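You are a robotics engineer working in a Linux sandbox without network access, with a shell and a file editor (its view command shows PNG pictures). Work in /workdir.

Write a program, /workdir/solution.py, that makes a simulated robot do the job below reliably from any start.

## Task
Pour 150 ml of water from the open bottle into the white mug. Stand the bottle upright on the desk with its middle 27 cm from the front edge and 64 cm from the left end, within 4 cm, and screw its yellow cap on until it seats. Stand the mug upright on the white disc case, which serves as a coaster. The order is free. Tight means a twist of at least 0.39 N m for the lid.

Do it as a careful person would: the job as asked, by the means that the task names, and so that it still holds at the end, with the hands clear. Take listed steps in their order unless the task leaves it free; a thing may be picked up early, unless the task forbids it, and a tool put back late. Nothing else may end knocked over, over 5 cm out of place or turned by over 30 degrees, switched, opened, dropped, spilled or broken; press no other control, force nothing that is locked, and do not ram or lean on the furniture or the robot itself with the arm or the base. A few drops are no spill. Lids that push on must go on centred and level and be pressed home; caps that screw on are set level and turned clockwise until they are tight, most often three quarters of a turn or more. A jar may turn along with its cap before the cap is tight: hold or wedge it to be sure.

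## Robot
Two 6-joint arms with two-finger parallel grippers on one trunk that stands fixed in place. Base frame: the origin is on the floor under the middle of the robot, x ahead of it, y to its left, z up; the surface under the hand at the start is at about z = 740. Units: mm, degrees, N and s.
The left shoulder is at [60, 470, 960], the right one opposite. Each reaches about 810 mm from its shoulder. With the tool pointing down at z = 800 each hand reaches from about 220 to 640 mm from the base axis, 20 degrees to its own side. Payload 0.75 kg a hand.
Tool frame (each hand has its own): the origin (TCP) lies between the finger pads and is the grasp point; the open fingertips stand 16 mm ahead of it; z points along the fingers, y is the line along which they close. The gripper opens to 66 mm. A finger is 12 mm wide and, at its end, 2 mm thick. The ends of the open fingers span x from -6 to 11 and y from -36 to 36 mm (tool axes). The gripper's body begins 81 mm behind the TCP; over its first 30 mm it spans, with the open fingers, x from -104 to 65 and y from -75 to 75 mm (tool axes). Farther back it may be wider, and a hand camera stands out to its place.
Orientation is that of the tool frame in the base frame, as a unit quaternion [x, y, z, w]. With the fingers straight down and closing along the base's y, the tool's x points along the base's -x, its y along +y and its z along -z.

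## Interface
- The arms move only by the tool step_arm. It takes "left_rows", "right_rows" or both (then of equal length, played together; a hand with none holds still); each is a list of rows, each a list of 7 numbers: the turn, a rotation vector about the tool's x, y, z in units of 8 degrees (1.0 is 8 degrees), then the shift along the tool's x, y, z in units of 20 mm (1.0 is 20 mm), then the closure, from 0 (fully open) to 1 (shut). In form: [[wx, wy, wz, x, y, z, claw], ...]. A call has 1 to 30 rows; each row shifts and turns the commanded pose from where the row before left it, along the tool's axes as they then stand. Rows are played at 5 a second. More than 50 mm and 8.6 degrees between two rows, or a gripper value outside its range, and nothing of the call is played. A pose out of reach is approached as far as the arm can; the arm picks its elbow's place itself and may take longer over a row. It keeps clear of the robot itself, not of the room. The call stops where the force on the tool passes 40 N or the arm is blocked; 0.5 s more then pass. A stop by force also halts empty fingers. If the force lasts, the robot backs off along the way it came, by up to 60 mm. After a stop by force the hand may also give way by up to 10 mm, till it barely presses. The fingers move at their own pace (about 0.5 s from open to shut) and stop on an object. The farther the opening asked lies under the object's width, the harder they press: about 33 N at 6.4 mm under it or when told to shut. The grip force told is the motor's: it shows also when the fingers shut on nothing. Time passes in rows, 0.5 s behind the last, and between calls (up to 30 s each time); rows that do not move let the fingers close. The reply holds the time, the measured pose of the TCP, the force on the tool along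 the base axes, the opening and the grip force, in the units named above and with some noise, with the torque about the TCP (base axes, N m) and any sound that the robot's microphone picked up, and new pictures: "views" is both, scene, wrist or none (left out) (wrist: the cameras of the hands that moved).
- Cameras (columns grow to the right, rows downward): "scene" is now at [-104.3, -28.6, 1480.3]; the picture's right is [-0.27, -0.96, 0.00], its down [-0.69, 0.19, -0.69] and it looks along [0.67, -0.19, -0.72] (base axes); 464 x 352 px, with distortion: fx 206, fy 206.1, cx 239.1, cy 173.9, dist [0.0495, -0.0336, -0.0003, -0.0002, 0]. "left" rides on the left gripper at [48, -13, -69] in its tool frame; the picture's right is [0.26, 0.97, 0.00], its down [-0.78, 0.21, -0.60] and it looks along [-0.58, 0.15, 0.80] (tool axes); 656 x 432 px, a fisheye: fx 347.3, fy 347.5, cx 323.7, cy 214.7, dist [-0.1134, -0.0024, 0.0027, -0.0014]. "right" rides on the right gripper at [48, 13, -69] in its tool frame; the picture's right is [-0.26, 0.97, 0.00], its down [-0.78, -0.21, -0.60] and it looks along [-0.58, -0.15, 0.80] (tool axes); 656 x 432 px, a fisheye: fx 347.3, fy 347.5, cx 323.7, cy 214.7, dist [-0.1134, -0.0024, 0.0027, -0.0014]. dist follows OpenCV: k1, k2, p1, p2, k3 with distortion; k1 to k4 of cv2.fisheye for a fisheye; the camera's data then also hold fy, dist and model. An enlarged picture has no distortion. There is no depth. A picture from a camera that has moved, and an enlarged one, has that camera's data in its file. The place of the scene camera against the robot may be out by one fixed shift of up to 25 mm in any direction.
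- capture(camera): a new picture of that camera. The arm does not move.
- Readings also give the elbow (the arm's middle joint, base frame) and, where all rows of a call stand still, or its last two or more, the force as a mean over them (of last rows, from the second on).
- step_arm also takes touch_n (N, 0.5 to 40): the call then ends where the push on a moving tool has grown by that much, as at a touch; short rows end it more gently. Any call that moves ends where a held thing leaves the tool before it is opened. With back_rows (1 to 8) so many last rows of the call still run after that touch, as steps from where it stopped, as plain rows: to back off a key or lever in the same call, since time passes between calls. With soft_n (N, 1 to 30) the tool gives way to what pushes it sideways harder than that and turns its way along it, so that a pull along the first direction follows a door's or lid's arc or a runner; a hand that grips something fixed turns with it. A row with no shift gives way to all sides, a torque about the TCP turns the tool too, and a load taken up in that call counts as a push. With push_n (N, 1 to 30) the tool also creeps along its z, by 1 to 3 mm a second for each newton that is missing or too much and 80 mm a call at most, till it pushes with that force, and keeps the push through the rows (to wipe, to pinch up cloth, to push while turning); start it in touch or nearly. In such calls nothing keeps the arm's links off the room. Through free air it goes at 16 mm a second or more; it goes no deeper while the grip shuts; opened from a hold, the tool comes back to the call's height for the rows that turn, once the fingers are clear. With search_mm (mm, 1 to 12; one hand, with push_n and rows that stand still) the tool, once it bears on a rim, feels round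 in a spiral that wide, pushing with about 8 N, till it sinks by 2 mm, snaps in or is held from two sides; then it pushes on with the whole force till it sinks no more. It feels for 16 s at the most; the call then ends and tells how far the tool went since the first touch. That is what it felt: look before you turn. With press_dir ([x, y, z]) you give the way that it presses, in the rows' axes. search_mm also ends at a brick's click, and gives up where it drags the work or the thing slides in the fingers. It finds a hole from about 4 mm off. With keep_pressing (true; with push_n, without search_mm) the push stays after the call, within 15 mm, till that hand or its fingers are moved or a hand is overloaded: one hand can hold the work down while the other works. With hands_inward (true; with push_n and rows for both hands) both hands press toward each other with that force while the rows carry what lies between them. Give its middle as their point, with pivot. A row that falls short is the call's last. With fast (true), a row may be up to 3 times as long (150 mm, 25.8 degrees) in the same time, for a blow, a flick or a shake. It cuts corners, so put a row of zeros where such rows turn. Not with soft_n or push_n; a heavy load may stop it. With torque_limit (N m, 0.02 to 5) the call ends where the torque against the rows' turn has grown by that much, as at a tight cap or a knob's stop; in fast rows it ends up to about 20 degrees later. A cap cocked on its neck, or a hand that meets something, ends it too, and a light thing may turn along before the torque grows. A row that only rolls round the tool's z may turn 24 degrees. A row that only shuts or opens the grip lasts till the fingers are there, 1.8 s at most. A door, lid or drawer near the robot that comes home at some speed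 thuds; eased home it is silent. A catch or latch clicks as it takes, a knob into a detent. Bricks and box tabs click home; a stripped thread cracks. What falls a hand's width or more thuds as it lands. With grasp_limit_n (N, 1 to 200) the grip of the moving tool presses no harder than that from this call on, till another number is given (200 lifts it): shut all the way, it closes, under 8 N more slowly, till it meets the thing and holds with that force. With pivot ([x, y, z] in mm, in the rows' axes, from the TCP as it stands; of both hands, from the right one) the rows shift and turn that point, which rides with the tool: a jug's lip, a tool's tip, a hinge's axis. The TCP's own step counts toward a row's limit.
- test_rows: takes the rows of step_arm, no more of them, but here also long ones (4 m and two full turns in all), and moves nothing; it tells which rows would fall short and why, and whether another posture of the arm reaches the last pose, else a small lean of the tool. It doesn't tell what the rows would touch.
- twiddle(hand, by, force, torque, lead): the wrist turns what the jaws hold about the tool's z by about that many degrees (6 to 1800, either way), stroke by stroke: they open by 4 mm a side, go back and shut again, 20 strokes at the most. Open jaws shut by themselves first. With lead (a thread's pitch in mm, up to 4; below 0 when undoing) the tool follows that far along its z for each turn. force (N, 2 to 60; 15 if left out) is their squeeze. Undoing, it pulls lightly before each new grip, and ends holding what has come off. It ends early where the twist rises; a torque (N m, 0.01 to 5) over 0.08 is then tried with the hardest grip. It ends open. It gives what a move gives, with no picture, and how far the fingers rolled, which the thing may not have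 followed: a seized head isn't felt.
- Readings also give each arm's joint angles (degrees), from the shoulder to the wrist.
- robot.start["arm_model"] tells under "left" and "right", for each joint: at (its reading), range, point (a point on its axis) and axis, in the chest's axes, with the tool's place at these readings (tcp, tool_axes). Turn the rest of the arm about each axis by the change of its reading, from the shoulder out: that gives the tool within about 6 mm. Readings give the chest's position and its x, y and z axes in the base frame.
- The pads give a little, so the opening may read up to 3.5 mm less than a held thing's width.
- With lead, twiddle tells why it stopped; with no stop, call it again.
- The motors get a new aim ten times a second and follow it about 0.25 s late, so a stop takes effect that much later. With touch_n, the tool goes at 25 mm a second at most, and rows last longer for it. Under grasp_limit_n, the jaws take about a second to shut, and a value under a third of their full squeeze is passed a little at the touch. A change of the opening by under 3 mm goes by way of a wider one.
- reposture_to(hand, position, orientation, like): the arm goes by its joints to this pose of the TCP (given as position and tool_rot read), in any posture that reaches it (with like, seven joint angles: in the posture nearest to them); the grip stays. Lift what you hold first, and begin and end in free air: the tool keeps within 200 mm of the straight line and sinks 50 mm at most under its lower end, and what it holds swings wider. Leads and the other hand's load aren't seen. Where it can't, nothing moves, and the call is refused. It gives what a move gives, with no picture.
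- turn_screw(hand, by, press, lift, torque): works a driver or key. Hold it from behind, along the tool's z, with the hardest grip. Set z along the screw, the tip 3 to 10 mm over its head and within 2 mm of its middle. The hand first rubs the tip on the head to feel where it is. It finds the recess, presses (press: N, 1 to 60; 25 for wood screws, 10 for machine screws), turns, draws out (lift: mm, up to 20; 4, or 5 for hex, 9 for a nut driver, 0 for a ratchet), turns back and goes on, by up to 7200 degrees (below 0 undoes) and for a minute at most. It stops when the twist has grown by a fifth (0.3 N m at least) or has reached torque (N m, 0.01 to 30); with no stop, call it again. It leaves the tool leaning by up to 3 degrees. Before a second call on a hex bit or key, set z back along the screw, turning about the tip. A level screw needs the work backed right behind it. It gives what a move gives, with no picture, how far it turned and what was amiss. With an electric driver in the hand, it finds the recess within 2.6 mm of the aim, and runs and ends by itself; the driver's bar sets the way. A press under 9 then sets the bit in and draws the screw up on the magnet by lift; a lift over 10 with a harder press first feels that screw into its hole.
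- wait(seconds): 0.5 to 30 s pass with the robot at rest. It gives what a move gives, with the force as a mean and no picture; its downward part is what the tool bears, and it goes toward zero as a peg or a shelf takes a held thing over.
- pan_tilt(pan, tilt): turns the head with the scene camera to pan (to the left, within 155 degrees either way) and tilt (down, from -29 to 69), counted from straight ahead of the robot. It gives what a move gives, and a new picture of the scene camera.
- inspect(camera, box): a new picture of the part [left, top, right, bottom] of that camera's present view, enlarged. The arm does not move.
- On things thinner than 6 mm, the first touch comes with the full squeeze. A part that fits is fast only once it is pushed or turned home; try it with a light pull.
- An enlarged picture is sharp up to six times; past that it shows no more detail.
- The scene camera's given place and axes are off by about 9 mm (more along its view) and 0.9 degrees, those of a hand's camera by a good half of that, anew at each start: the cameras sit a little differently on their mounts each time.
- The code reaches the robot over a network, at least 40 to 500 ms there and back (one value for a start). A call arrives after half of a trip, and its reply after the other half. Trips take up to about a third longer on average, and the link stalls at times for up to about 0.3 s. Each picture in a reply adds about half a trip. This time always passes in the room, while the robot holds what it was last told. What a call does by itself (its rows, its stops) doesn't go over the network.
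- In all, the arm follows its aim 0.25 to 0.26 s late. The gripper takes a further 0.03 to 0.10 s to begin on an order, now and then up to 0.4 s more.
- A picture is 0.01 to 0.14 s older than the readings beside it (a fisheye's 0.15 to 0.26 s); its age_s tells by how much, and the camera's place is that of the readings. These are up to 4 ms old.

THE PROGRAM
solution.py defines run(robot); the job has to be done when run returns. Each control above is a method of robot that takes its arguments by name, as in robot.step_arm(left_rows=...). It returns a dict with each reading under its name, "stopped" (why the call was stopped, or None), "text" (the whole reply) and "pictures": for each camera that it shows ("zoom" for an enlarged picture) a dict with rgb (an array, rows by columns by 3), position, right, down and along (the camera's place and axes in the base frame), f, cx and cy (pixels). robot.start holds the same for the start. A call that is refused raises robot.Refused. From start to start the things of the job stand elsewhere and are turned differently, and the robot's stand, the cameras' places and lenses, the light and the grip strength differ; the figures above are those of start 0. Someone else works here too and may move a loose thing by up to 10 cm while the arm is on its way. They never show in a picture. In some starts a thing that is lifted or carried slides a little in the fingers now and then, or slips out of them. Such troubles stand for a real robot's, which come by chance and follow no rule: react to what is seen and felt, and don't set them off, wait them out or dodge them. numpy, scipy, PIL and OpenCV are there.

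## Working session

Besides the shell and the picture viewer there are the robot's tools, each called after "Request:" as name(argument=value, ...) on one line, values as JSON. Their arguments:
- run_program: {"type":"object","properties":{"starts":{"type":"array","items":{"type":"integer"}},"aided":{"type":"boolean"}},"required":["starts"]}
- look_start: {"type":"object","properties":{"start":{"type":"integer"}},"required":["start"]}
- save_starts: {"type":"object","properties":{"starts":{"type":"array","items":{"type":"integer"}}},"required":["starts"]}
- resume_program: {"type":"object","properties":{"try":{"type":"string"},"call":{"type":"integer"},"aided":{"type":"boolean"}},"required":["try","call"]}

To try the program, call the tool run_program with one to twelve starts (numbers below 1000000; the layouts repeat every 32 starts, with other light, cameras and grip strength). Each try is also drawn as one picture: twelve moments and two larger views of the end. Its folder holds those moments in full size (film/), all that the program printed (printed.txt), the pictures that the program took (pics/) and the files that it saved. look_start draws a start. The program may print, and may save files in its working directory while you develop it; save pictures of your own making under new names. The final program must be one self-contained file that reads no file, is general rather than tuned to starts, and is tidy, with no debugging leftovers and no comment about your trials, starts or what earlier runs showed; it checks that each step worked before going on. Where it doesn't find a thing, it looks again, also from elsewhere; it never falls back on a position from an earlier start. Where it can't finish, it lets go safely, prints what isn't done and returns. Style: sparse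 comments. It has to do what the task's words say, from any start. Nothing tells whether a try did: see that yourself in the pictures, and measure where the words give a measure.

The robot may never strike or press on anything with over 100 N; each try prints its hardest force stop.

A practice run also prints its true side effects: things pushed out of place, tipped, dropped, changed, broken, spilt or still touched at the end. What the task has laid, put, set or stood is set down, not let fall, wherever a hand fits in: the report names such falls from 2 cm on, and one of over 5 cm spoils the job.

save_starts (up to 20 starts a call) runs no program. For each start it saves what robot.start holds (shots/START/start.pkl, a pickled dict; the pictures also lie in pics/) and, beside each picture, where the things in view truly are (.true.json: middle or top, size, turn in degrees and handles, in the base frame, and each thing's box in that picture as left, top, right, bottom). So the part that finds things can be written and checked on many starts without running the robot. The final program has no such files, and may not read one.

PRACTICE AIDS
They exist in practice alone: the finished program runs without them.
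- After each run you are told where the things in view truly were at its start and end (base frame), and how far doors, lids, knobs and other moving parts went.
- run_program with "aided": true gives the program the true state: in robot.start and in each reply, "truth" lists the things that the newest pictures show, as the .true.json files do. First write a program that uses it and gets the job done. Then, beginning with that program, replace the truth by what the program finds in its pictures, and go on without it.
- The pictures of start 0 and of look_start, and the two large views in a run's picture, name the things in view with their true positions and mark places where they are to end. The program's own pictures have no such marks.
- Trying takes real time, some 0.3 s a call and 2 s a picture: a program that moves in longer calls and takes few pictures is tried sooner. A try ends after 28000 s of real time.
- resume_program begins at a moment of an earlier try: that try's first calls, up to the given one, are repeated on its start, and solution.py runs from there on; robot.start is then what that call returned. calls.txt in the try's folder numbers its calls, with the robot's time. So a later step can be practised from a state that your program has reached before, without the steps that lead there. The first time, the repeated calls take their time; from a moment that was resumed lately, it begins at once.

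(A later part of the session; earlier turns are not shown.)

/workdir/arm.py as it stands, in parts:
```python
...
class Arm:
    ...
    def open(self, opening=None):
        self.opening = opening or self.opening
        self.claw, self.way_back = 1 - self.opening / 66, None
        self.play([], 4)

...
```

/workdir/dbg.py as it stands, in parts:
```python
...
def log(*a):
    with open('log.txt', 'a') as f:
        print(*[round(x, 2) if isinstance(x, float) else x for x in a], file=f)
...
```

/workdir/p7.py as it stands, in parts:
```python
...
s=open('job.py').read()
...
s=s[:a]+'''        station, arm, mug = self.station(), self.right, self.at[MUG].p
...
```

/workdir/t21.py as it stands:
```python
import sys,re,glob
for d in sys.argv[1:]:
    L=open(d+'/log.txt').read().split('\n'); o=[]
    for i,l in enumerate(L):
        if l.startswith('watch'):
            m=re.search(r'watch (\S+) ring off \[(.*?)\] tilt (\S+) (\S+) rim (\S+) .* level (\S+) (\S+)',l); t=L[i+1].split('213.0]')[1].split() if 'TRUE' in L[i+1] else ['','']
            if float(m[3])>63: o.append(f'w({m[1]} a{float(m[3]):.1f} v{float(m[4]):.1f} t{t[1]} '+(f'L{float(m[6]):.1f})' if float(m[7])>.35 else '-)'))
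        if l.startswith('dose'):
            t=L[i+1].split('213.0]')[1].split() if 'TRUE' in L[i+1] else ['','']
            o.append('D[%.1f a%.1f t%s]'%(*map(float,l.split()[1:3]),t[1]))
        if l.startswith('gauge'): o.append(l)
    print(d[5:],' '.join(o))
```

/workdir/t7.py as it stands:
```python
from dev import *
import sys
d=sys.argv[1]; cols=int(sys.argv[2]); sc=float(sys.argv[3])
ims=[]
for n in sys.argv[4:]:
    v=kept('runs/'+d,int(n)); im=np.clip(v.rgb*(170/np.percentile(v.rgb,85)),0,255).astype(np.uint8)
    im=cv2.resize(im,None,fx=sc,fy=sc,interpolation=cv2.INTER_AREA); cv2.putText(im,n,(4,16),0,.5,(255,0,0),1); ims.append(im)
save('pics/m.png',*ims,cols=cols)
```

Request:
run_program(starts=[8,10,27,9,22,29,31,0,2,18,21,30], aided=true)

```text
start 8: the program ran to its end; ended at 541 s after 355 calls; force stops 0; side effects: none; picture: runs/025_start8/film.png
truly, at the start (base frame, mm): water bottle middle [403.0, -174.0, 846.0], turned -180.0 degrees; mug middle [400.0, 60.0, 787.0], turned -108.0 degrees; left desk end top [465.0, -105.0, 740.0], turned -90.0 degrees; sealed white disc case middle [540.0, 0.0, 745.0], turned -90.0 degrees; lid middle [310.0, -200.0, 746.0], turned -90.0 degrees; sponge middle [588.0, -210.0, 756.0]; keyboard middle [465.0, -450.0, 753.0], turned -88.0 degrees; black headphones middle [684.0, -350.0, 783.0], turned -90.0 degrees
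truly, at the end (base frame, mm): water bottle middle [392.0, -132.0, 846.0], turned -172.0 degrees; mug middle [561.0, -25.0, 798.0], turned -54.0 degrees; left desk end top [465.0, -105.0, 740.0], turned -90.0 degrees; sealed white disc case middle [540.0, -1.0, 745.0], turned -90.0 degrees; microfibre cloth middle [601.0, 329.0, 743.0], its own corners [[424.0, 487.0, 743.0], [445.0, 164.0, 744.0], [767.0, 178.0, 743.0], [747.0, 500.0, 745.0]], 100% lying open; keyboard middle [465.0, -450.0, 753.0], turned -88.0 degrees; lid middle [392.0, -132.0, 950.0], turned 19.0 degrees
truly, parts that move: monitor turns from 0 (shut) to -8 (open) degrees: 0 at the start, 0 to 0 on the way, 0 at the end
Done, with about 155 ml in the mug.

start 10: the program ran to its end; ended at 427 s after 295 calls; force stops 0; side effects: none; picture: runs/025_start10/film.png
truly, at the start (base frame, mm): water bottle middle [404.0, 18.0, 846.0], turned 87.0 degrees; mug middle [399.0, 146.0, 787.0], turned -82.0 degrees; left desk end top [465.0, -55.0, 740.0], turned -90.0 degrees; sealed white disc case middle [540.0, 50.0, 745.0], turned -90.0 degrees; lid middle [310.0, -150.0, 746.0], turned -90.0 degrees; sponge middle [588.0, -160.0, 756.0]; keyboard middle [465.0, -400.0, 753.0], turned -88.0 degrees
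truly, at the end (base frame, mm): water bottle middle [260.0, 0.0, 846.0], turned 97.0 degrees; mug middle [553.0, 40.0, 798.0], turned -67.0 degrees; left desk end top [465.0, -55.0, 740.0], turned -90.0 degrees; sealed white disc case middle [542.0, 49.0, 745.0], turned -90.0 degrees; keyboard middle [465.0, -400.0, 753.0], turned -88.0 degrees; microfibre cloth middle [601.0, 379.0, 743.0], its own corners [[424.0, 537.0, 743.0], [445.0, 214.0, 744.0], [768.0, 228.0, 743.0], [747.0, 550.0, 745.0]], 100% lying open; black headphones middle [684.0, -300.0, 783.0], turned -90.0 degrees; sponge middle [588.0, -160.0, 756.0]; monitor middle [881.0, -534.0, 1087.0], turned to 0.0 degrees (shut 0.0, open -8.0); left earbud middle [701.0, -597.0, 753.0], turned -90.0 degrees; snack bar middle [715.0, -172.0, 750.0], turned -6.0 degrees; earbud cord middle [640.0, -646.0, 743.0]; lid middle [310.0, -150.0, 746.0], turned -90.0 degrees; earbud cord middle [699.0, -647.0, 744.0]
truly, parts that move: monitor turns from 0 (shut) to -8 (open) degrees: 0 at the start, 0 to 0 on the way, 0 at the end
close_bottle: the left arm stopped: left hand out of reach, approached as far as the arm can
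close_bottle: the left arm stopped: left hand out of reach, approached as far as the arm can
close_bottle: the left arm stopped: left hand out of reach, approached as far as the arm can
Not done: screwing the cap on; checking the mug; standing the bottle in its place

start 27: the program ran to its end; ended at 522 s after 328 calls; force stops 0; side effects: none; picture: runs/025_start27/film.png
truly, at the start (base frame, mm): water bottle middle [461.0, -87.0, 846.0], turned -56.0 degrees; mug middle [475.0, 37.0, 787.0], turned -90.0 degrees; left desk end top [515.0, -155.0, 740.0], turned -90.0 degrees; sealed white disc case middle [590.0, -50.0, 745.0], turned -90.0 degrees; lid middle [360.0, -250.0, 746.0], turned -90.0 degrees
truly, at the end (base frame, mm): water bottle middle [436.0, -179.0, 846.0], turned -82.0 degrees; mug middle [594.0, -62.0, 798.0], turned -90.0 degrees; left desk end top [515.0, -155.0, 740.0], turned -90.0 degrees; sealed white disc case middle [592.0, -48.0, 745.0], turned -90.0 degrees; lid middle [436.0, -179.0, 950.0], turned 39.0 degrees; microfibre cloth middle [651.0, 279.0, 743.0], its own corners [[474.0, 437.0, 743.0], [495.0, 114.0, 744.0], [817.0, 128.0, 743.0], [797.0, 450.0, 745.0]], 100% lying open; keyboard middle [515.0, -500.0, 753.0], turned -88.0 degrees
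Done, with about 153 ml in the mug.

start 9: the program ran to its end; ended at 586 s after 357 calls; force stops 0; side effects: none; picture: runs/025_start9/film.png
truly, at the start (base frame, mm): water bottle middle [389.0, -94.0, 846.0], turned 139.0 degrees; mug middle [392.0, 33.0, 787.0], turned 180.0 degrees; left desk end top [465.0, -155.0, 740.0], turned -90.0 degrees; sealed white disc case middle [540.0, -50.0, 745.0], turned -90.0 degrees; lid middle [310.0, -250.0, 746.0], turned -90.0 degrees
truly, at the end (base frame, mm): water bottle middle [394.0, -177.0, 846.0], turned 124.0 degrees; mug middle [523.0, -49.0, 798.0], turned 172.0 degrees; left desk end top [465.0, -155.0, 740.0], turned -90.0 degrees; sealed white disc case middle [543.0, -48.0, 745.0], turned -90.0 degrees; lid middle [394.0, -177.0, 950.0], turned 49.0 degrees; microfibre cloth middle [601.0, 279.0, 743.0], its own corners [[424.0, 437.0, 743.0], [445.0, 114.0, 744.0], [767.0, 128.0, 743.0], [747.0, 450.0, 745.0]], 100% lying open; keyboard middle [465.0, -500.0, 753.0], turned -88.0 degrees; sponge middle [588.0, -260.0, 756.0]; black headphones middle [684.0, -400.0, 783.0], turned -90.0 degrees
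truly, parts that move: monitor turns from 0 (shut) to -8 (open) degrees: 0 at the start, 0 to 0 on the way, 0 at the end
seat_mug: the right hand's camera lost sight of the mug
Done, with about 186 ml in the mug.

start 22: the program ran to its end; ended at 584 s after 329 calls; force stops 0; side effects: none; picture: runs/025_start22/film.png
truly, at the start (base frame, mm): water bottle middle [447.0, -133.0, 846.0], turned 79.0 degrees; mug middle [403.0, 20.0, 787.0], turned 116.0 degrees; left desk end top [465.0, -105.0, 740.0], turned -90.0 degrees; sealed white disc case middle [540.0, 0.0, 745.0], turned -90.0 degrees; lid middle [310.0, -200.0, 746.0], turned -90.0 degrees
truly, at the end (base frame, mm): water bottle middle [393.0, -134.0, 846.0], turned 104.0 degrees; mug middle [534.0, 16.0, 798.0], turned 107.0 degrees; left desk end top [465.0, -105.0, 740.0], turned -90.0 degrees; sealed white disc case middle [541.0, -3.0, 745.0], turned -90.0 degrees; microfibre cloth middle [601.0, 329.0, 743.0], its own corners [[424.0, 487.0, 743.0], [445.0, 164.0, 744.0], [767.0, 178.0, 743.0], [747.0, 500.0, 745.0]], 100% lying open; keyboard middle [465.0, -450.0, 753.0], turned -88.0 degrees; lid middle [393.0, -134.0, 950.0], turned 44.0 degrees
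truly, parts that move: monitor turns from 0 (shut) to -8 (open) degrees: 0 at the start, 0 to 0 on the way, 0 at the end
pour: the bottle has slid in the fingers
Done, with about 145 ml in the mug.

start 29: the program ran to its end; ended at 419 s after 294 calls; force stops 0; side effects: none; picture: runs/025_start29/film.png
truly, at the start (base frame, mm): water bottle middle [497.0, -93.0, 846.0], turned 21.0 degrees; mug middle [391.0, 80.0, 787.0], turned -66.0 degrees; left desk end top [465.0, -55.0, 740.0], turned -90.0 degrees; sealed white disc case middle [540.0, 50.0, 745.0], turned -90.0 degrees; lid middle [310.0, -150.0, 746.0], turned -90.0 degrees; keyboard middle [465.0, -400.0, 753.0], turned -88.0 degrees; sponge middle [588.0, -160.0, 756.0]
truly, at the end (base frame, mm): water bottle middle [392.0, -78.0, 846.0], turned 88.0 degrees; mug middle [551.0, 37.0, 798.0], turned -62.0 degrees; left desk end top [465.0, -55.0, 740.0], turned -90.0 degrees; sealed white disc case middle [540.0, 49.0, 745.0], turned -90.0 degrees; microfibre cloth middle [601.0, 379.0, 743.0], its own corners [[424.0, 537.0, 743.0], [445.0, 214.0, 744.0], [767.0, 228.0, 743.0], [747.0, 550.0, 745.0]], 100% lying open; keyboard middle [465.0, -400.0, 753.0], turned -88.0 degrees; lid middle [392.0, -78.0, 950.0], turned 62.0 degrees
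truly, parts that move: monitor turns from 0 (shut) to -8 (open) degrees: 0 at the start, 0 to 0 on the way, 0 at the end; first amplifier level knob turns from 0 (shut) to 270 (open) degrees: 25 at the start, 25 to 25 on the way, 25 at the end; second amplifier level knob turns from 0 (shut) to 270 (open) degrees: 50 at the start, 50 to 50 on the way, 50 at the end
Done, with about 145 ml in the mug.

start 31: the program ran to its end; ended at 486 s after 346 calls; force stops 0; side effects: none; picture: runs/025_start31/film.png
truly, at the start (base frame, mm): water bottle middle [404.0, -95.0, 846.0], turned 90.0 degrees; mug middle [363.0, 9.0, 787.0], turned -154.0 degrees; left desk end top [465.0, -155.0, 740.0], turned -90.0 degrees; sealed white disc case middle [540.0, -50.0, 745.0], turned -90.0 degrees; lid middle [310.0, -250.0, 746.0], turned -90.0 degrees
truly, at the end (base frame, mm): water bottle middle [384.0, -168.0, 846.0], turned 73.0 degrees; mug middle [534.0, -50.0, 798.0], turned -89.0 degrees; left desk end top [465.0, -155.0, 740.0], turned -90.0 degrees; sealed white disc case middle [539.0, -48.0, 745.0], turned -90.0 degrees; lid middle [384.0, -168.0, 950.0], turned 46.0 degrees; microfibre cloth middle [601.0, 279.0, 743.0], its own corners [[424.0, 437.0, 743.0], [445.0, 114.0, 744.0], [767.0, 128.0, 743.0], [747.0, 450.0, 745.0]], 100% lying open; keyboard middle [465.0, -500.0, 753.0], turned -88.0 degrees; sponge middle [588.0, -260.0, 756.0]; black headphones middle [684.0, -400.0, 783.0], turned -90.0 degrees
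truly, parts that move: monitor turns from 0 (shut) to -8 (open) degrees: 0 at the start, 0 to 0 on the way, 0 at the end
Done, with about 159 ml in the mug.

start 0: the program ran to its end; ended at 383 s after 274 calls; force stops 0; side effects: none; picture: runs/025_start0/film.png
truly, at the start (base frame, mm): water bottle middle [433.0, -159.0, 846.0], turned 131.0 degrees; mug middle [398.0, 68.0, 787.0], turned 169.0 degrees; left desk end top [465.0, -105.0, 740.0], turned -90.0 degrees; sealed white disc case middle [540.0, 0.0, 745.0], turned -90.0 degrees; lid middle [310.0, -200.0, 746.0], turned -90.0 degrees; keyboard middle [465.0, -450.0, 753.0], turned -88.0 degrees; sponge middle [588.0, -210.0, 756.0]
truly, at the end (base frame, mm): water bottle middle [396.0, -130.0, 846.0], turned 149.0 degrees; mug middle [525.0, 1.0, 798.0], turned 167.0 degrees; left desk end top [465.0, -105.0, 740.0], turned -90.0 degrees; sealed white disc case middle [543.0, 2.0, 745.0], turned -90.0 degrees; microfibre cloth middle [601.0, 329.0, 743.0], its own corners [[424.0, 487.0, 743.0], [445.0, 164.0, 744.0], [767.0, 178.0, 743.0], [747.0, 500.0, 745.0]], 100% lying open; keyboard middle [465.0, -450.0, 753.0], turned -88.0 degrees; lid middle [396.0, -130.0, 950.0], turned 42.0 degrees
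truly, parts that move: monitor turns from 0 (shut) to -8 (open) degrees: 0 at the start, 0 to 0 on the way, 0 at the end
Done, with about 145 ml in the mug.

start 2: the program ran to its end; ended at 595 s after 312 calls; force stops 0; side effects: none; picture: runs/025_start2/film.png
truly, at the start (base frame, mm): water bottle middle [468.0, -143.0, 846.0], turned 125.0 degrees; mug middle [366.0, 63.0, 787.0], turned 162.0 degrees; left desk end top [465.0, -105.0, 740.0], turned -90.0 degrees; sealed white disc case middle [540.0, 0.0, 745.0], turned -90.0 degrees; lid middle [310.0, -200.0, 746.0], turned -90.0 degrees
truly, at the end (base frame, mm): water bottle middle [394.0, -119.0, 846.0], turned 166.0 degrees; mug middle [527.0, -1.0, 798.0], turned 175.0 degrees; left desk end top [465.0, -105.0, 740.0], turned -90.0 degrees; sealed white disc case middle [543.0, -2.0, 745.0], turned -90.0 degrees; microfibre cloth middle [601.0, 329.0, 743.0], its own corners [[424.0, 487.0, 743.0], [445.0, 164.0, 744.0], [767.0, 178.0, 743.0], [747.0, 500.0, 745.0]], 100% lying open; keyboard middle [465.0, -450.0, 753.0], turned -88.0 degrees; lid middle [394.0, -119.0, 950.0], turned 48.0 degrees
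truly, parts that move: monitor turns from 0 (shut) to -8 (open) degrees: 0 at the start, 0 to 0 on the way, 0 at the end
Done, with about 142 ml in the mug.

start 18: the program ran to its end; ended at 667 s after 424 calls; force stops 0; side effects: none; picture: runs/025_start18/film.png
truly, at the start (base frame, mm): water bottle middle [430.0, -170.0, 846.0], turned -60.0 degrees; mug middle [393.0, 30.0, 787.0], turned 176.0 degrees; left desk end top [465.0, -105.0, 740.0], turned -90.0 degrees; sealed white disc case middle [540.0, 0.0, 745.0], turned -90.0 degrees; keyboard middle [465.0, -450.0, 753.0], turned -88.0 degrees; lid middle [310.0, -200.0, 746.0], turned -90.0 degrees; sponge middle [588.0, -210.0, 756.0]; black headphones middle [684.0, -350.0, 783.0], turned -90.0 degrees; snack bar middle [715.0, -222.0, 750.0], turned -6.0 degrees
truly, at the end (base frame, mm): water bottle middle [404.0, -116.0, 846.0], turned -34.0 degrees; mug middle [542.0, 10.0, 798.0], turned 108.0 degrees; left desk end top [465.0, -105.0, 740.0], turned -90.0 degrees; sealed white disc case middle [541.0, 0.0, 745.0], turned -90.0 degrees; microfibre cloth middle [601.0, 329.0, 743.0], its own corners [[424.0, 487.0, 743.0], [445.0, 164.0, 744.0], [767.0, 178.0, 743.0], [747.0, 500.0, 745.0]], 100% lying open; keyboard middle [465.0, -450.0, 753.0], turned -88.0 degrees; lid middle [404.0, -116.0, 950.0], turned 48.0 degrees
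truly, parts that move: monitor turns from 0 (shut) to -8 (open) degrees: 0 at the start, 0 to 0 on the way, 0 at the end; first amplifier level knob turns from 0 (shut) to 270 (open) degrees: 25 at the start, 25 to 25 on the way, 25 at the end
seat_mug: the right hand's grip missed
Done, with about 142 ml in the mug.

start 21: the program ran to its end; ended at 249 s after 137 calls; force stops 0; side effects: mug tipped; mug is still touched; picture: runs/025_start21/film.png
truly, at the start (base frame, mm): water bottle middle [387.0, -80.0, 846.0], turned -120.0 degrees; mug middle [368.0, 20.0, 787.0], turned 179.0 degrees; left desk end top [465.0, -155.0, 740.0], turned -90.0 degrees; sealed white disc case middle [540.0, -50.0, 745.0], turned -90.0 degrees; lid middle [310.0, -250.0, 746.0], turned -90.0 degrees
truly, at the end (base frame, mm): water bottle middle [382.0, -171.0, 846.0], turned -127.0 degrees; mug middle [226.0, 129.0, 772.0], turned -122.0 degrees; left desk end top [465.0, -155.0, 740.0], turned -90.0 degrees; sealed white disc case middle [540.0, -50.0, 745.0], turned -90.0 degrees; keyboard middle [465.0, -500.0, 753.0], turned -88.0 degrees; lid middle [310.0, -250.0, 746.0], turned -90.0 degrees; sponge middle [588.0, -260.0, 756.0]; microfibre cloth middle [601.0, 279.0, 743.0], its own corners [[424.0, 437.0, 743.0], [445.0, 114.0, 744.0], [767.0, 128.0, 743.0], [747.0, 450.0, 745.0]], 100% lying open; black headphones middle [684.0, -400.0, 783.0], turned -90.0 degrees
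truly, parts that move: monitor turns from 0 (shut) to -8 (open) degrees: 0 at the start, 0 to 0 on the way, 0 at the end
seat_mug: the right hand lost what it held
seat_mug: there is no free place for the bottle
seat_mug: there is no free place for the bottle
Not done: standing the mug on the case; pouring the water; screwing the cap on; checking the mug; standing the bottle in its place

start 30: the program ran to its end; ended at 644 s after 414 calls; force stops 0; side effects: none; picture: runs/025_start30/film.png
truly, at the start (base frame, mm): water bottle middle [419.0, -46.0, 846.0], turned 26.0 degrees; mug middle [398.0, 86.0, 787.0], turned -77.0 degrees; left desk end top [465.0, -105.0, 740.0], turned -90.0 degrees; sealed white disc case middle [540.0, 0.0, 745.0], turned -90.0 degrees; lid middle [310.0, -200.0, 746.0], turned -90.0 degrees
truly, at the end (base frame, mm): water bottle middle [394.0, -124.0, 846.0], turned -16.0 degrees; mug middle [549.0, -19.0, 798.0], turned -54.0 degrees; left desk end top [465.0, -105.0, 740.0], turned -90.0 degrees; sealed white disc case middle [541.0, -2.0, 745.0], turned -90.0 degrees; microfibre cloth middle [601.0, 329.0, 743.0], its own corners [[424.0, 487.0, 743.0], [445.0, 164.0, 744.0], [767.0, 178.0, 743.0], [747.0, 500.0, 745.0]], 100% lying open; keyboard middle [465.0, -450.0, 753.0], turned -88.0 degrees; lid middle [394.0, -124.0, 950.0], turned 40.0 degrees
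truly, parts that move: monitor turns from 0 (shut) to -8 (open) degrees: 0 at the start, 0 to 0 on the way, 0 at the end; first amplifier level knob turns from 0 (shut) to 270 (open) degrees: 25 at the start, 25 to 25 on the way, 25 at the end; second amplifier level knob turns from 0 (shut) to 270 (open) degrees: 50 at the start, 50 to 50 on the way, 50 at the end
pour: the bottle has slid in the fingers
Done, with about 144 ml in the mug.
```

```bash
cd /workdir; python3 t21.py runs/025_start{8,10,27,9,22,29,31,0,2,18,30} | sed 's/w(0\.[0-9]* /w(/g' | cut -c1-420
```

```text
025_start8 D[82.4 a79.9 t85] D[82.6 a80.2 t85] gauge 44.0 1.0
025_start10 D[80.8 a79.5 t81] D[81.8 a80.3 t82] D[82.8 a81.4 t83] D[84.4 a83.3 t83] D[85.5 a84.4 t85] D[85.8 a85.1 t85] gauge 41.94 1.0
025_start27 D[84.3 a82.5 t84] D[85.5 a83.9 t84] D[85.9 a84.5 t85] gauge 43.42 1.0
025_start9 D[87.6 a82.7 t87] gauge 51.75 1.0
025_start22 w(a64.3 v63.7 t62 -) w(a64.4 v63.3 t61 -) D[80.7 a82.7 t80] w(a65.7 v64.7 t63 -) D[81.7 a84.0 t81] w(a65.1 v63.6 t62 -) w(a64.4 v62.7 t61 -) D[82.7 a83.5 t81] w(a64.2 v64.5 t61 -) D[83.7 a84.7 t82] w(a64.4 v64.5 t61 -) D[84.7 a86.1 t83] w(a64.6 v64.5 t62 L31.9) D[85.7 a86.9 t84] w(a64.5 v63.7 t61 L37.0) D[86.1 a87.5 t84] w(a64.4 v63.8 t61 L41.5)
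025_start29 D[82.2 a80.1 t82] D[83.2 a81.0 t83] D[84.5 a82.5 t85] D[84.8 a82.8 t85] gauge 41.56 1.0
025_start31 D[81.3 a81.4 t82] w(a63.2 v63.6 t63 -) D[82.3 a82.2 t82] w(a63.1 v63.6 t63 L25.3) D[84.1 a84.0 t84] w(a63.1 v63.5 t63 L34.4) D[84.8 a84.7 t85] w(a63.5 v64.2 t64 L40.4) D[84.8 a84.3 t85] gauge 44.96 0.98
025_start0 D[84.3 a82.9 t85] D[85.0 a83.2 t85] gauge 41.51 1.0
025_start2 D[82.0 a82.5 t82] w(a63.4 v63.3 t63 -) D[83.0 a83.1 t83] w(a63.5 v63.2 t63 L28.4) D[84.4 a84.3 t84] D[85.1 a84.4 t84] D[85.7 a85.1 t85] D[85.8 a85.3 t85] gauge 40.76 0.99
025_start18 D[80.8 a81.2 t78] w(a64.4 v64.0 t61 -) D[81.8 a82.3 t79] w(a64.5 v64.3 t61 -) w(a63.2 v62.8 t60 -) D[82.8 a82.3 t79] w(a63.5 v64.5 t60 -) D[83.8 a83.6 t80] w(a63.2 v64.0 t60 -) D[84.8 a84.5 t81] w(a63.3 v63.2 t59 -) D[85.8 a85.6 t82] w(a63.0 v63.8 t59 L25.1) D[87.5 a87.0 t83] w(a63.5 v64.2 t60 L32.0) D[88.5 a88.7 t85] w(a63.3 v64.1 t59 L40.9) gauge 40.82 1.0
025_start30 D[84.3 a82.5 t79] D[85.3 a83.6 t80] D[86.3 a84.7 t81] D[87.3 a85.5 t82] D[88.3 a86.6 t83] D[89.7 a87.8 t84] D[90.3 a88.2 t84] D[90.6 a88.8 t85]
```

```bash
cd /workdir && python3 lg.py 025_start21 'MISSED' 34 m 32; echo; python3 lg.py 025_start10 '===== close_bottle>>MISSED' 12 m 10
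```

```text
 cands 55 [71.1 44.8 44.4 15.5 37 69.9 39.2 14.7 16.8 9.3 9.3 9.7]
 see mug [338 37.5 740] [1 0.7] 0.71 in tool [-77.9 -7.4 108]
 spot mug [328 29.7 760] 0.64 v39
 spot disc case [543 -66.5 754] 0.32 v40
 spot disc case [515 56.8 742] 0.14 v42
 spot disc case [476 42.8 765] 0.15 v43
 spot disc case [492 38.1 766] 0.18 v44
 spot disc case [465 -171 767] 0.19 v45
 spot disc case [519 50.4 753] 0.12 v46
pinch ('right', (14), (3), (51), (40), (1), (22))
R90 [310 60 883] err [-0.5 -1.5 -3.9] [-0.5 0.3 -0.1] F [-7 -19 1] q [66 38 70 -6 52 18] w 44 
 cands 10 [52.6 12.9 51.6]
 see mug [333 42.4 738] [1 -0.3] 0.53 in tool [13.3 -30.5 44.3] v47
R94 [305 63.3 831] err [-0.5 -1.2 -6.3] [-0.4 0.2 -0.2] F [2 7 3] q [67 42 74 -7 44 20] w 4.4 
 TRUE mug [317, 44, 789] -180 4 [736, 841] 
R100 [305 63.3 873] err [1.1 1.5 2.3] [0.6 -0.3 -0.2] F [5 14 -5] q [67 38 71 -6 49 19] w 0 
MISSED the right hand lost what it held
 TRUE bottle [382, -171, 846] -127 0 [740, 953]
 TRUE mug [229, 125, 784] -132 69 [713, 854] 
 TRUE lid [310, -250, 746] -90 0 [740, 753]
R102 [305 63.3 873] err [0.4 1.3 3.1] [0.6 -0.2 0.1] F [5 12 -5] q [67 38 71 -6 49 19] w 43.7 
R103 [305 63.3 953] err [1.4 2.4 -2.9] [0 -0.2 -0] F [-1 -1 -9] q [67 35 62 -6 62 18] w 43.7 
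R104 [305 61.6 1055] err [1.2 3.8 24.4] [2.5 -1.3 -0] F [-13 -28 -14] q [67 35 37 -5 84 15] w 43.7 
R105 [400 -470 1100] err [6.2 1.5 -10.5] [-0.3 1.6 -0.1] F [17 1 6] q [0 -1 86 -0 97 0] w 43.7 
===== seat_mug
 spot disc case [542 -66.4 755] 0.98 v49
 spot bottle [380 -188 754] 0.58 v51
 spot mug [358 -297 746] 0.18 v52
 spot mug [427 -206 738] 0.34 v53
 spot mug [419 -286 751] 0.27 v54
 spot mug [744 -4 757] 0.47 v56
 spot mug [739 -3.9 752] 0.39 v57
 spot mug [397 -306 750] 0.27 v58
pinch None

 cands 6 [59.4 24.8]
 see bottle [238 -10.3 743] [-5.6 0.9] 0.59 in tool [-108 0.3 47.9] v84
L235 [221 -8.1 914] err [0.6 1.2 -3.9] [0.6 0.3 0.3] F [-4 10 6] q [58 25 125 -44 -57 15] w 65.9 
L236 [224 -8.6 883] err [-0.1 0.1 -3.1] [0.5 0.1 0.3] F [-5 8 7] q [58 31 124 -43 -60 12] w 65.9 
 cands 0 [60.6]
 see bottle [249 -11.5 743] [-9.3 1.3] 0.61 in tool [-66.2 -2.6 -12.3] v85
L238 [232 -9.7 844] err [-3.9 0.1 2.5] [0.6 1 -0] F [-7 6 6] q [57 38 122 -42 -64 5] w 65.9 left hand out of reach, approached as far as the arm can: row 10 (row 10: the 
MISSED the left arm stopped: left hand out of reach, approached as far as the arm can
 TRUE bottle [263, -1, 846] 97 0 [740, 953]
 TRUE mug [553, 40, 798] -67 0 [750, 845] 
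 TRUE lid [310, -150, 746] -90 0 [740, 753]
L240 [228 -9.6 847] err [0.1 -0.1 0.1] [-0.1 -0 -0.2] F [-6 6 5] q [57 38 121 -42 -64 5] w 65.9 
```

```bash
cd /workdir && python3 lg.py 025_start21 'MISSED' 14 a 15; grep "out of reach" runs/025_start10/log.txt | head -1 | cut -c150-500; ls runs/025_start21/film; python3 t7.py 025_start21 3 0.6 38 47 48
```

```text
pinch ('right', (14), (3), (51), (40), (1), (22))
R89 [310 60 883] err [-1.5 -6 -8] [-1.2 0.7 -0.1] F [-8 -19 2] q [66 38 71 -6 52 18] w 44 
R90 [310 60 883] err [-0.5 -1.5 -3.9] [-0.5 0.3 -0.1] F [-7 -19 1] q [66 38 70 -6 52 18] w 44 
 cands 10 [52.6 12.9 51.6]
 see mug [333 42.4 738] [1 -0.3] 0.53 in tool [13.3 -30.5 44.3] v47
R92 [305 63.3 831] err [1.7 3.2 1.2] [0.1 -0.1 -0.1] F [3 3 5] q [67 42 72 -7 44 20] w 44 
R93 [305 63.3 831] err [0 -0.8 -5.8] [-0.4 0.1 -0.1] F [2 2 2] q [67 42 74 -7 44 20] w 44 
R94 [305 63.3 831] err [-0.5 -1.2 -6.3] [-0.4 0.2 -0.2] F [2 7 3] q [67 42 74 -7 44 20] w 4.4 
 TRUE mug [317, 44, 789] -180 4 [736, 841] 
R96 [305 63.3 873] err [-4.6 -7.7 -37.8] [-3.1 1.4 -0] F [-2 -1 -12] q [67 41 72 -6 49 19] w 4.4 
R97 [305 63.3 873] err [-1.7 -1.2 -29.5] [-1.8 0.8 0] F [-1 -0 -12] q [67 41 71 -6 49 19] w 4.4 
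R98 [305 63.3 873] err [0.7 3.4 -18.2] [0 0 0] F [9 20 -8] q [67 40 71 -6 48 19] w 4.4 
R99 [305 63.3 873] err [1.7 2.7 -7.7] [0.4 -0.3 -0.1] F [7 17 -8] q [67 39 71 -6 48 19] w 4.4 
R100 [305 63.3 873] err [1.1 1.5 2.3] [0.6 -0.3 -0.2] F [5 14 -5] q [67 38 71 -6 49 19] w 0 
ut of reach, approached as far as the arm can: row 10 (row 10: the arm would meet the robot's body; short by 4.0 mm and 0.0 degrees)
00_0s.png
01_27s.png
02_37s.png
03_59s.png
04_76s.png
05_95s.png
06_109s.png
07_139s.png
08_163s.png
09_199s.png
10_224s.png
11_249s.png
```

View /workdir/pics/m.png

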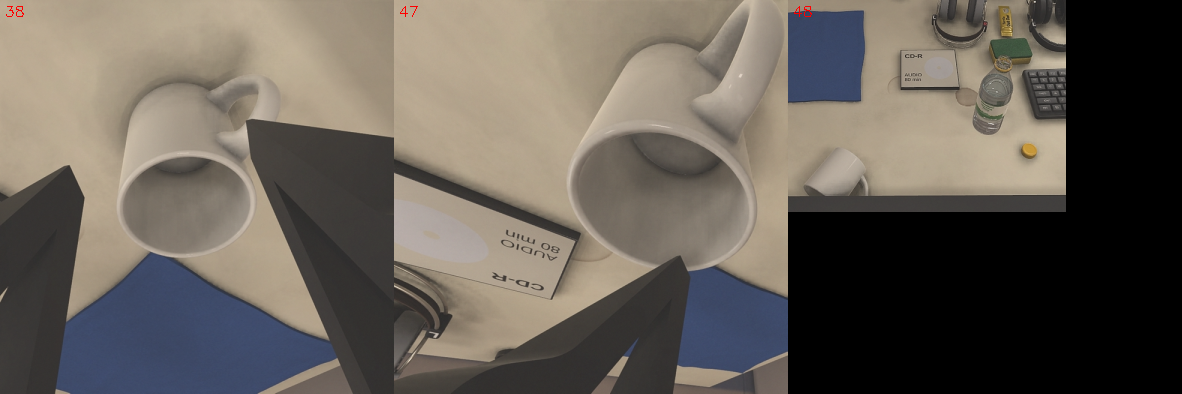

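```bash
cd /workdir && cat > t34.py <<'E'
import sys,re,numpy as np
np.set_printoptions(precision=0,suppress=True,linewidth=200)
num=lambda s: np.array([float(x) for x in re.findall(r'-?\d+\.?\d*',s.replace('float64',''))])
for d in sys.argv[1:]:
    L=open(d+'/log.txt').read().split('\n')
    P=[i for i,l in enumerate(L) if l.startswith('pinch (')]
    for i in P:
        out=[]; last=None
        for l in L[i+1:]:
            if l.startswith(('pinch','=====','MISSED')): 
                if out and l.startswith('MISSED'): out.append(l[:40])
                break
            if l.startswith(('left #','right #')): last=l
            if 'TRUE mug' in l and last:
                a=num(l); g=num(last.split('goal')[1].split(']')[0]); e=num(last.split('err')[1].split(']')[0]); w=float(last.split(' w ')[1].split()[0])
                out.append((a[7],a[2],g[2]+e[2],w,a[:2]-19*np.array([np.cos(np.radians(a[6])),np.sin(np.radians(a[6]))]),a[6]))
            if 'TRUE sealed' in l: out.append(out[-1][4]-num(l)[:2])
        if out:
            p=num(L[i]); z0=out[0][2]
            print(d[5:].replace('start',''),L[i][8],'lean',p[5],'side',p[4],'rot',p[3]-p[2],'|',' '.join(f'(t{o[0]:.0f} m{o[1]-787.5:+.0f} a{o[2]-z0:+.0f} w{o[3]})' if isinstance(o,tuple) else str(o) for o in out if not(isinstance(o,tuple) and o[3]>30)))
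E
python3 t34.py runs/02[235]_*
```

```text
022_1 r lean 37.0 side 1.0 rot -22.0 | (t3 m+0 a+0 w6.6) (t3 m+40 a+41 w6.4) (t4 m+46 a+46 w6.4) [4. 5.]
022_10 l lean 30.0 side -1.0 rot -8.0 | (t0 m+0 a+0 w5.3) (t1 m+36 a+37 w5.2) (t4 m+36 a+41 w4.9) [ 0. -1.]
022_13 l lean 37.0 side 1.0 rot 63.0 | (t0 m+0 a+0 w6.4) (t2 m+36 a+37 w6.1) (t2 m+36 a+42 w6.1) [-2.  8.]
022_17 l lean 30.0 side -1.0 rot -21.0 | (t0 m+0 a+0 w5.8) MISSED the left hand lost what it held
022_17 l lean 30.0 side -1.0 rot -27.0 | (t0 m+0 a+0 w5.7) (t4 m+38 a+40 w5.7) (t4 m+48 a+45 w5.7) [4. 5.]
022_20 l lean 22.0 side -1.0 rot 24.0 | (t0 m+0 a+0 w5.3) (t3 m+38 a+39 w5.3) (t4 m+42 a+43 w5.3) [ 4. -2.]
022_23 l lean 37.0 side 1.0 rot 62.0 | (t1 m+0 a+0 w5.8) (t0 m+38 a+38 w5.8) (t2 m+40 a+40 w5.8) [-9.  4.]
022_24 l lean 37.0 side 1.0 rot 21.0 | (t1 m+0 a+0 w5.2) (t2 m+40 a+42 w5.3) (t3 m+36 a+45 w5.3) [11. 13.]
022_26 r lean 30.0 side 1.0 rot -30.0 | (t0 m+0 a+0 w4.6) (t3 m+42 a+42 w4.6) (t7 m+40 a+46 w4.2) [ 7. 10.]
022_27 r lean 30.0 side 1.0 rot 2.0 | (t0 m+0 a+0 w5.2) (t2 m+38 a+38 w5.3) (t2 m+44 a+45 w5.3) [1. 3.]
022_4 l lean 37.0 side 1.0 rot 41.0 | (t3 m+2 a+0 w4.9) (t2 m+20 a+38 w3.4) (t4 m+20 a+42 w3.4) [6. 7.]
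022_6 l lean 22.0 side 1.0 rot 6.0 | (t0 m+0 a+0 w4.8) (t2 m+40 a+41 w4.9) (t2 m+42 a+43 w4.9) [ 1. -4.]
022_8 l lean 44.0 side 1.0 rot 44.0 | (t1 m+0 a+0 w7.0) (t3 m+42 a+43 w5.9) (t5 m+42 a+44 w5.4) [  7. -11.]
023_10 l lean 30.0 side 1.0 rot 12.0 | (t1 m+2 a+0 w5.5) (t2 m+40 a+40 w5.4) (t2 m+42 a+44 w5.4) [7. 9.]
023_22 l lean 30.0 side 1.0 rot -6.0 | (t0 m-0 a+0 w5.6) (t5 m+36 a+41 w5.1) (t4 m+38 a+44 w5.1) [ 5. -5.]
023_24 l lean 37.0 side 1.0 rot 36.0 | (t1 m+0 a+0 w5.0) (t1 m+38 a+41 w4.8) (t4 m+34 a+44 w4.8) [ 7. 18.]
023_25 r lean 30.0 side 1.0 rot 14.0 | (t0 m+0 a+0 w5.5) (t1 m+40 a+41 w5.5) (t1 m+42 a+43 w5.5) [-2. -4.]
023_27 r lean 30.0 side 1.0 rot 12.0 | (t1 m+0 a+0 w4.4) (t3 m+44 a+41 w4.7) (t3 m+50 a+46 w4.7) [ 4. -3.]
023_28 l lean 44.0 side 1.0 rot 52.0 | (t2 m+2 a+0 w7.3) (t3 m+40 a+39 w7.2) (t4 m+52 a+49 w7.2) [-9. 13.]
023_29 l lean 22.0 side 1.0 rot 8.0 | (t0 m+0 a+0 w4.7) (t4 m+40 a+40 w4.5) (t4 m+44 a+44 w4.4) [2. 4.]
023_31 l lean 44.0 side 1.0 rot 55.0 | (t5 m+4 a+0 w6.4) (t14 m+14 a+44 w3.6) (t12 m+20 a+47 w3.2) [-1. 40.] MISSED the mug isn't on the middle of th
023_31 l lean 50.0 side 1.0 rot 8.0 | (t0 m+10 a+0 w7.5) (t5 m+38 a+27 w7.1) (t5 m+40 a+30 w7.0) [11. -6.]
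023_4 l lean 37.0 side 1.0 rot 41.0 | (t3 m+2 a+0 w5.2) (t2 m+36 a+37 w5.1) (t2 m+36 a+41 w5.1) [5. 4.]
023_5 l lean 22.0 side 1.0 rot 30.0 | (t2 m+2 a+0 w3.8) (t2 m+40 a+38 w3.8) (t4 m+46 a+41 w3.8) [-5. -6.]
023_8 l lean 37.0 side 1.0 rot 40.0 | (t2 m+2 a+0 w4.6) (t1 m+36 a+37 w4.5) (t3 m+40 a+40 w4.5) [ 8. -7.]
023_9 r lean 30.0 side 1.0 rot -4.0 | (t3 m+0 a+0 w4.2) (t1 m+42 a+42 w4.1) (t1 m+44 a+45 w4.1) [-2.  0.]
025_0 r lean 30.0 side 1.0 rot -2.0 | (t2 m+0 a+0 w5.2) (t1 m+36 a+36 w5.2) (t1 m+44 a+44 w5.2) [ 1. -5.]
025_10 l lean 30.0 side 1.0 rot 12.0 | (t2 m+2 a+0 w5.4) (t2 m+42 a+41 w5.4) (t2 m+42 a+41 w5.4) [4. 8.]
025_18 r lean 37.0 side -1.0 rot -65.0 | (t6 m+6 a+0 w5.3) (t5 m+46 a+45 w4.8) (t5 m+44 a+48 w5.0) [ 7. -8.]
025_2 l lean 30.0 side -1.0 rot 18.0 | (t0 m-0 a+0 w6.1) (t4 m+36 a+38 w5.4) (t5 m+40 a+43 w5.4) [ 3. -1.]
025_21 r lean 22.0 side 1.0 rot -11.0 | (t4 m+2 a+0 w4.4) MISSED the right hand lost what it held
025_22 l lean 30.0 side 1.0 rot -6.0 | (t1 m+0 a+0 w5.3) (t3 m+38 a+39 w5.4) (t3 m+38 a+41 w5.4) [-1.  1.]
025_27 r lean 30.0 side 1.0 rot 2.0 | (t0 m+0 a+0 w6.0) (t3 m+36 a+39 w5.8) (t4 m+44 a+46 w5.8) [2. 5.]
025_29 l lean 22.0 side 1.0 rot 8.0 | (t0 m-0 a+0 w4.4) (t4 m+36 a+38 w4.1) (t4 m+44 a+44 w4.1) [2. 5.]
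025_30 l lean 37.0 side 1.0 rot 23.0 | (t1 m+0 a+0 w6.5) (t2 m+40 a+39 w5.9) (t3 m+46 a+43 w5.9) [-3. -2.]
025_31 l lean 44.0 side 1.0 rot 48.0 | (t4 m+4 a+0 w8.0) (t4 m+46 a+45 w7.5) (t5 m+50 a+50 w7.5) [-6. 17.]
025_8 l lean 37.0 side 1.0 rot 39.0 | (t2 m+2 a+0 w5.3) (t1 m+34 a+35 w5.3) (t4 m+42 a+41 w5.3) [10. -9.]
025_9 r lean 22.0 side 1.0 rot -1.0 | (t3 m+0 a+0 w4.0) (t2 m+44 a+44 w4.0) (t2 m+44 a+46 w4.0) [-1. -4.]
```

```bash
cd /workdir && python3 lg.py 022_start17 'MISSED' 12 a 9 | cut -c1-130; echo; python3 lg.py 022_start4 'pinch (>>pinch (>>TRUE mug' 10 a 1| cut -c1-130; echo;  python3 lg.py 025_start22 'MISSED' 18 a 18 | cut -c1-130; echo; python3 lg.py 025_start30 'MISSED' 16 a 16| cut -c1-130; grep -h "^slid" runs/025_*/log.txt | awk '{printf "%s ",$2}'
```

```text
 see mug [390 112 739] [0.1 -1.5] 0.48 in tool [15.7 37.2 39.1] v41
L88 [367 82.8 831] err [2.2 -3 0.6] [-0.1 -0.1 0] F [-0 -0 6] q [55 25 106 -26 23 39] w 44.1 
L89 [367 82.8 831] err [1 -0.9 -1.7] [0.2 -0 0.2] F [4 -6 3] q [55 25 107 -26 22 39] w 44.1 
L90 [367 82.8 831] err [0.8 -0.7 -2] [0.1 -0.1 0.2] F [2 -4 4] q [55 25 107 -26 22 40] w 5.8 
 TRUE mug [401, 104, 788] -2 0 [740, 835] 
L92 [367 82.8 873] err [-4.5 7.4 -25.7] [2.2 1.7 0.3] F [-1 0 -13] q [55 22 107 -20 28 34] w 5.7 
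L93 [367 82.8 873] err [0.4 1.5 -17.5] [1.2 1.1 -0.1] F [-1 1 -12] q [55 22 105 -20 28 33] w 5.7 
L94 [367 82.8 873] err [2.8 -2.2 -2.7] [-0.4 -0.2 0.2] F [2 -2 -5] q [55 20 105 -21 28 34] w 0 
MISSED the left hand lost what it held
 TRUE bottle [388, -116, 846] 93 0 [740, 953]
 TRUE mug [376, 76, 789] -13 3 [739, 839] 
 TRUE lid [310, -200, 746] -90 0 [740, 753]

L89 [416 86.7 833] err [1.9 -0.4 -0.2] [-0.2 -0.2 0.1] F [3 -1 4] q [40 28 105 56 22 -78] w 4.9 
 TRUE mug [380, 55, 790] -100 3 [739, 842] 
L91 [416 86.7 875] err [-4.8 6.5 -25.6] [1.9 1.7 -0] F [-1 0 -13] q [40 26 104 45 26 -66] w 3.4 
L92 [416 86.7 875] err [-1.9 2.3 -20.4] [1.3 1.4 0.1] F [-0 1 -12] q [40 25 104 45 26 -66] w 3.4 
L93 [416 86.7 875] err [-0.1 -0.1 -12.9] [0.5 0.6 -0.4] F [3 -2 -11] q [40 25 103 46 26 -67] w 3.4 
L94 [416 86.7 875] err [1.7 -0.6 -4.6] [0.1 -0.2 -0.1] F [-0 -0 -13] q [40 24 103 45 26 -66] w 3.4 
 TRUE mug [383, 56, 808] -98 2 [758, 858] 
L96 [553 29.6 871] err [5 -3.5 10.5] [-1 -1.1 0.2] F [-19 20 -3] q [44 46 61 -16 35 26] w 3.4 
L97 [553 29.6 871] err [3.1 -1.5 3.8] [-0.5 -0.7 0.2] F [8 -5 2] q [44 46 62 -17 35 26] w 3.4 
 TRUE mug [555, -10, 808] -55 4 [755, 860] 

 TRUE bottle [582, -100, 910] 20 84 [864, 957]
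R173 [584 -99.8 881] err [2.4 5.7 11] [0.9 -1.8 0.2] F [10 13 -11] q [47 50 85 52 -55 -106] w 58.7 
R174 [587 -108 881] err [2.4 4.5 3.4] [0.3 -0.9 0.3] F [12 15 -15] q [46 49 87 51 -53 -98] w 58.7 
watch 0.28 ring off [3.6 -17.7 0] tilt 64.39 63.79 rim 0.55 [-1.9 0.6 2.4] level 41.49 0.89 v63
 TRUE bottle [584, -108, 887] 25 61 [804, 970]
R177 [492 -140 881] err [2.8 4.9 12.7] [0.2 -1.5 0.4] F [11 12 -14] q [52 37 110 52 -64 -89] w 58.7 
R178 [492 -140 881] err [0.2 1.4 8.9] [0.6 -0.9 -0.3] F [9 11 -12] q [52 37 111 52 -64 -89] w 58.7 
R179 [493 -143 882] err [-1 2.5 6.5] [-0.1 -0.7 0] F [10 11 -13] q [47 31 117 38 -51 -22] w 58.6 
 cands 0 [42.5]
 see bottle [496 -143 781] [-2.1 1.3] 0.43 in tool [-94.7 -1 -23] v64
slid 7.57 58.6
R181 [324 -32.5 869] err [-1.1 1.5 22.6] [0.6 -2.2 0.2] F [-7 -9 5] q [54 25 127 -18 -49 4] w 58.6 
 cands 0 [51.4]
 see bottle [332 -31.5 779] [-4.7 -0.2] 0.51 in tool [-88.7 -1 -26] v65
slid 11.49 58.6
MISSED the bottle has slid in the fingers
 TRUE bottle [317, -31, 888] 82 4 [779, 998]
 TRUE mug [534, 16, 798] 107 0 [750, 845] 

R203 [582 -93.9 886] err [3.6 6.2 4.5] [1.1 0.2 0] F [-3 -2 3] q [48 51 83 51 -57 -122] w 55.8 
R204 [582 -93.9 886] err [3.4 6.1 3.9] [1.1 0.2 0] F [-3 -2 3] q [48 51 83 51 -57 -122] w 55.8 
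dose 90.56 88.75
 TRUE bottle [589, -102, 880] 13 85 [828, 931]
R206 [581 -93.5 886] err [1.4 7 -15.3] [0.1 0.8 0] F [11 13 -13] q [48 51 84 53 -53 -104] w 55.8 
R207 [584 -102 886] err [1.5 6 -23.4] [-0.8 1.4 -0.3] F [11 14 -16] q [46 51 85 53 -50 -97] w 55.8 
watch 0.24 ring off [-33.7 -10.5 0] tilt 61.61 61.28 rim 0.64 [0.2 -0.1 0.1] level 41.28 0.97 v68
 TRUE bottle [588, -110, 854] -29 58 [761, 946]
R210 [490 -135 886] err [5.1 5.2 -11] [-0.5 0.8 -0.1] F [10 10 -16] q [52 39 109 52 -62 -87] w 55.8 
R211 [490 -135 886] err [1.6 1 -2.9] [-0.2 0.3 -0.3] F [10 11 -15] q [53 38 111 52 -62 -87] w 55.8 
R212 [490 -134 887] err [-0.3 2.7 -2.5] [-0.4 0 0.1] F [9 11 -16] q [48 32 116 37 -51 -19] w 55.7 
 cands 0 [41.7]
 see bottle [491 -129 782] [-5.7 -4.2] 0.42 in tool [-94.1 -4.6 -42.9] v69
slid 14.45 55.7
MISSED the bottle has slid in the fingers
 TRUE bottle [492, -150, 876] -52 4 [767, 986]
3.8 1.71 1.97 4.05 3.92 3.64 3.15 3.11 3.27 6.67 9.61 9.35 3.47 3.41 3.23 2.47 3.68 6.82 4.94 4.72 2.54 2.38 2.55 5.14 2.34 1.64 2.95 3.1 2.17 2.48 7.57 11.49 3.49 4.96 2.6 3.91 2.85 4.51 6.49 7.42 2.09 2.1 3.63 3.68 3.73 4.16 2.08 2.19 2.19 3.51 3.04 6.96 14.45 4.42 4.65 3.15 3.17 2.78 5.08 5.51 5.58 4.0 5.76 7.81 7.05 8.21 6.85 7.55 7.21 3.33 3.62 1.29 1.06 4.17 6.24 6.2 6.03 4.41 2.6 
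```

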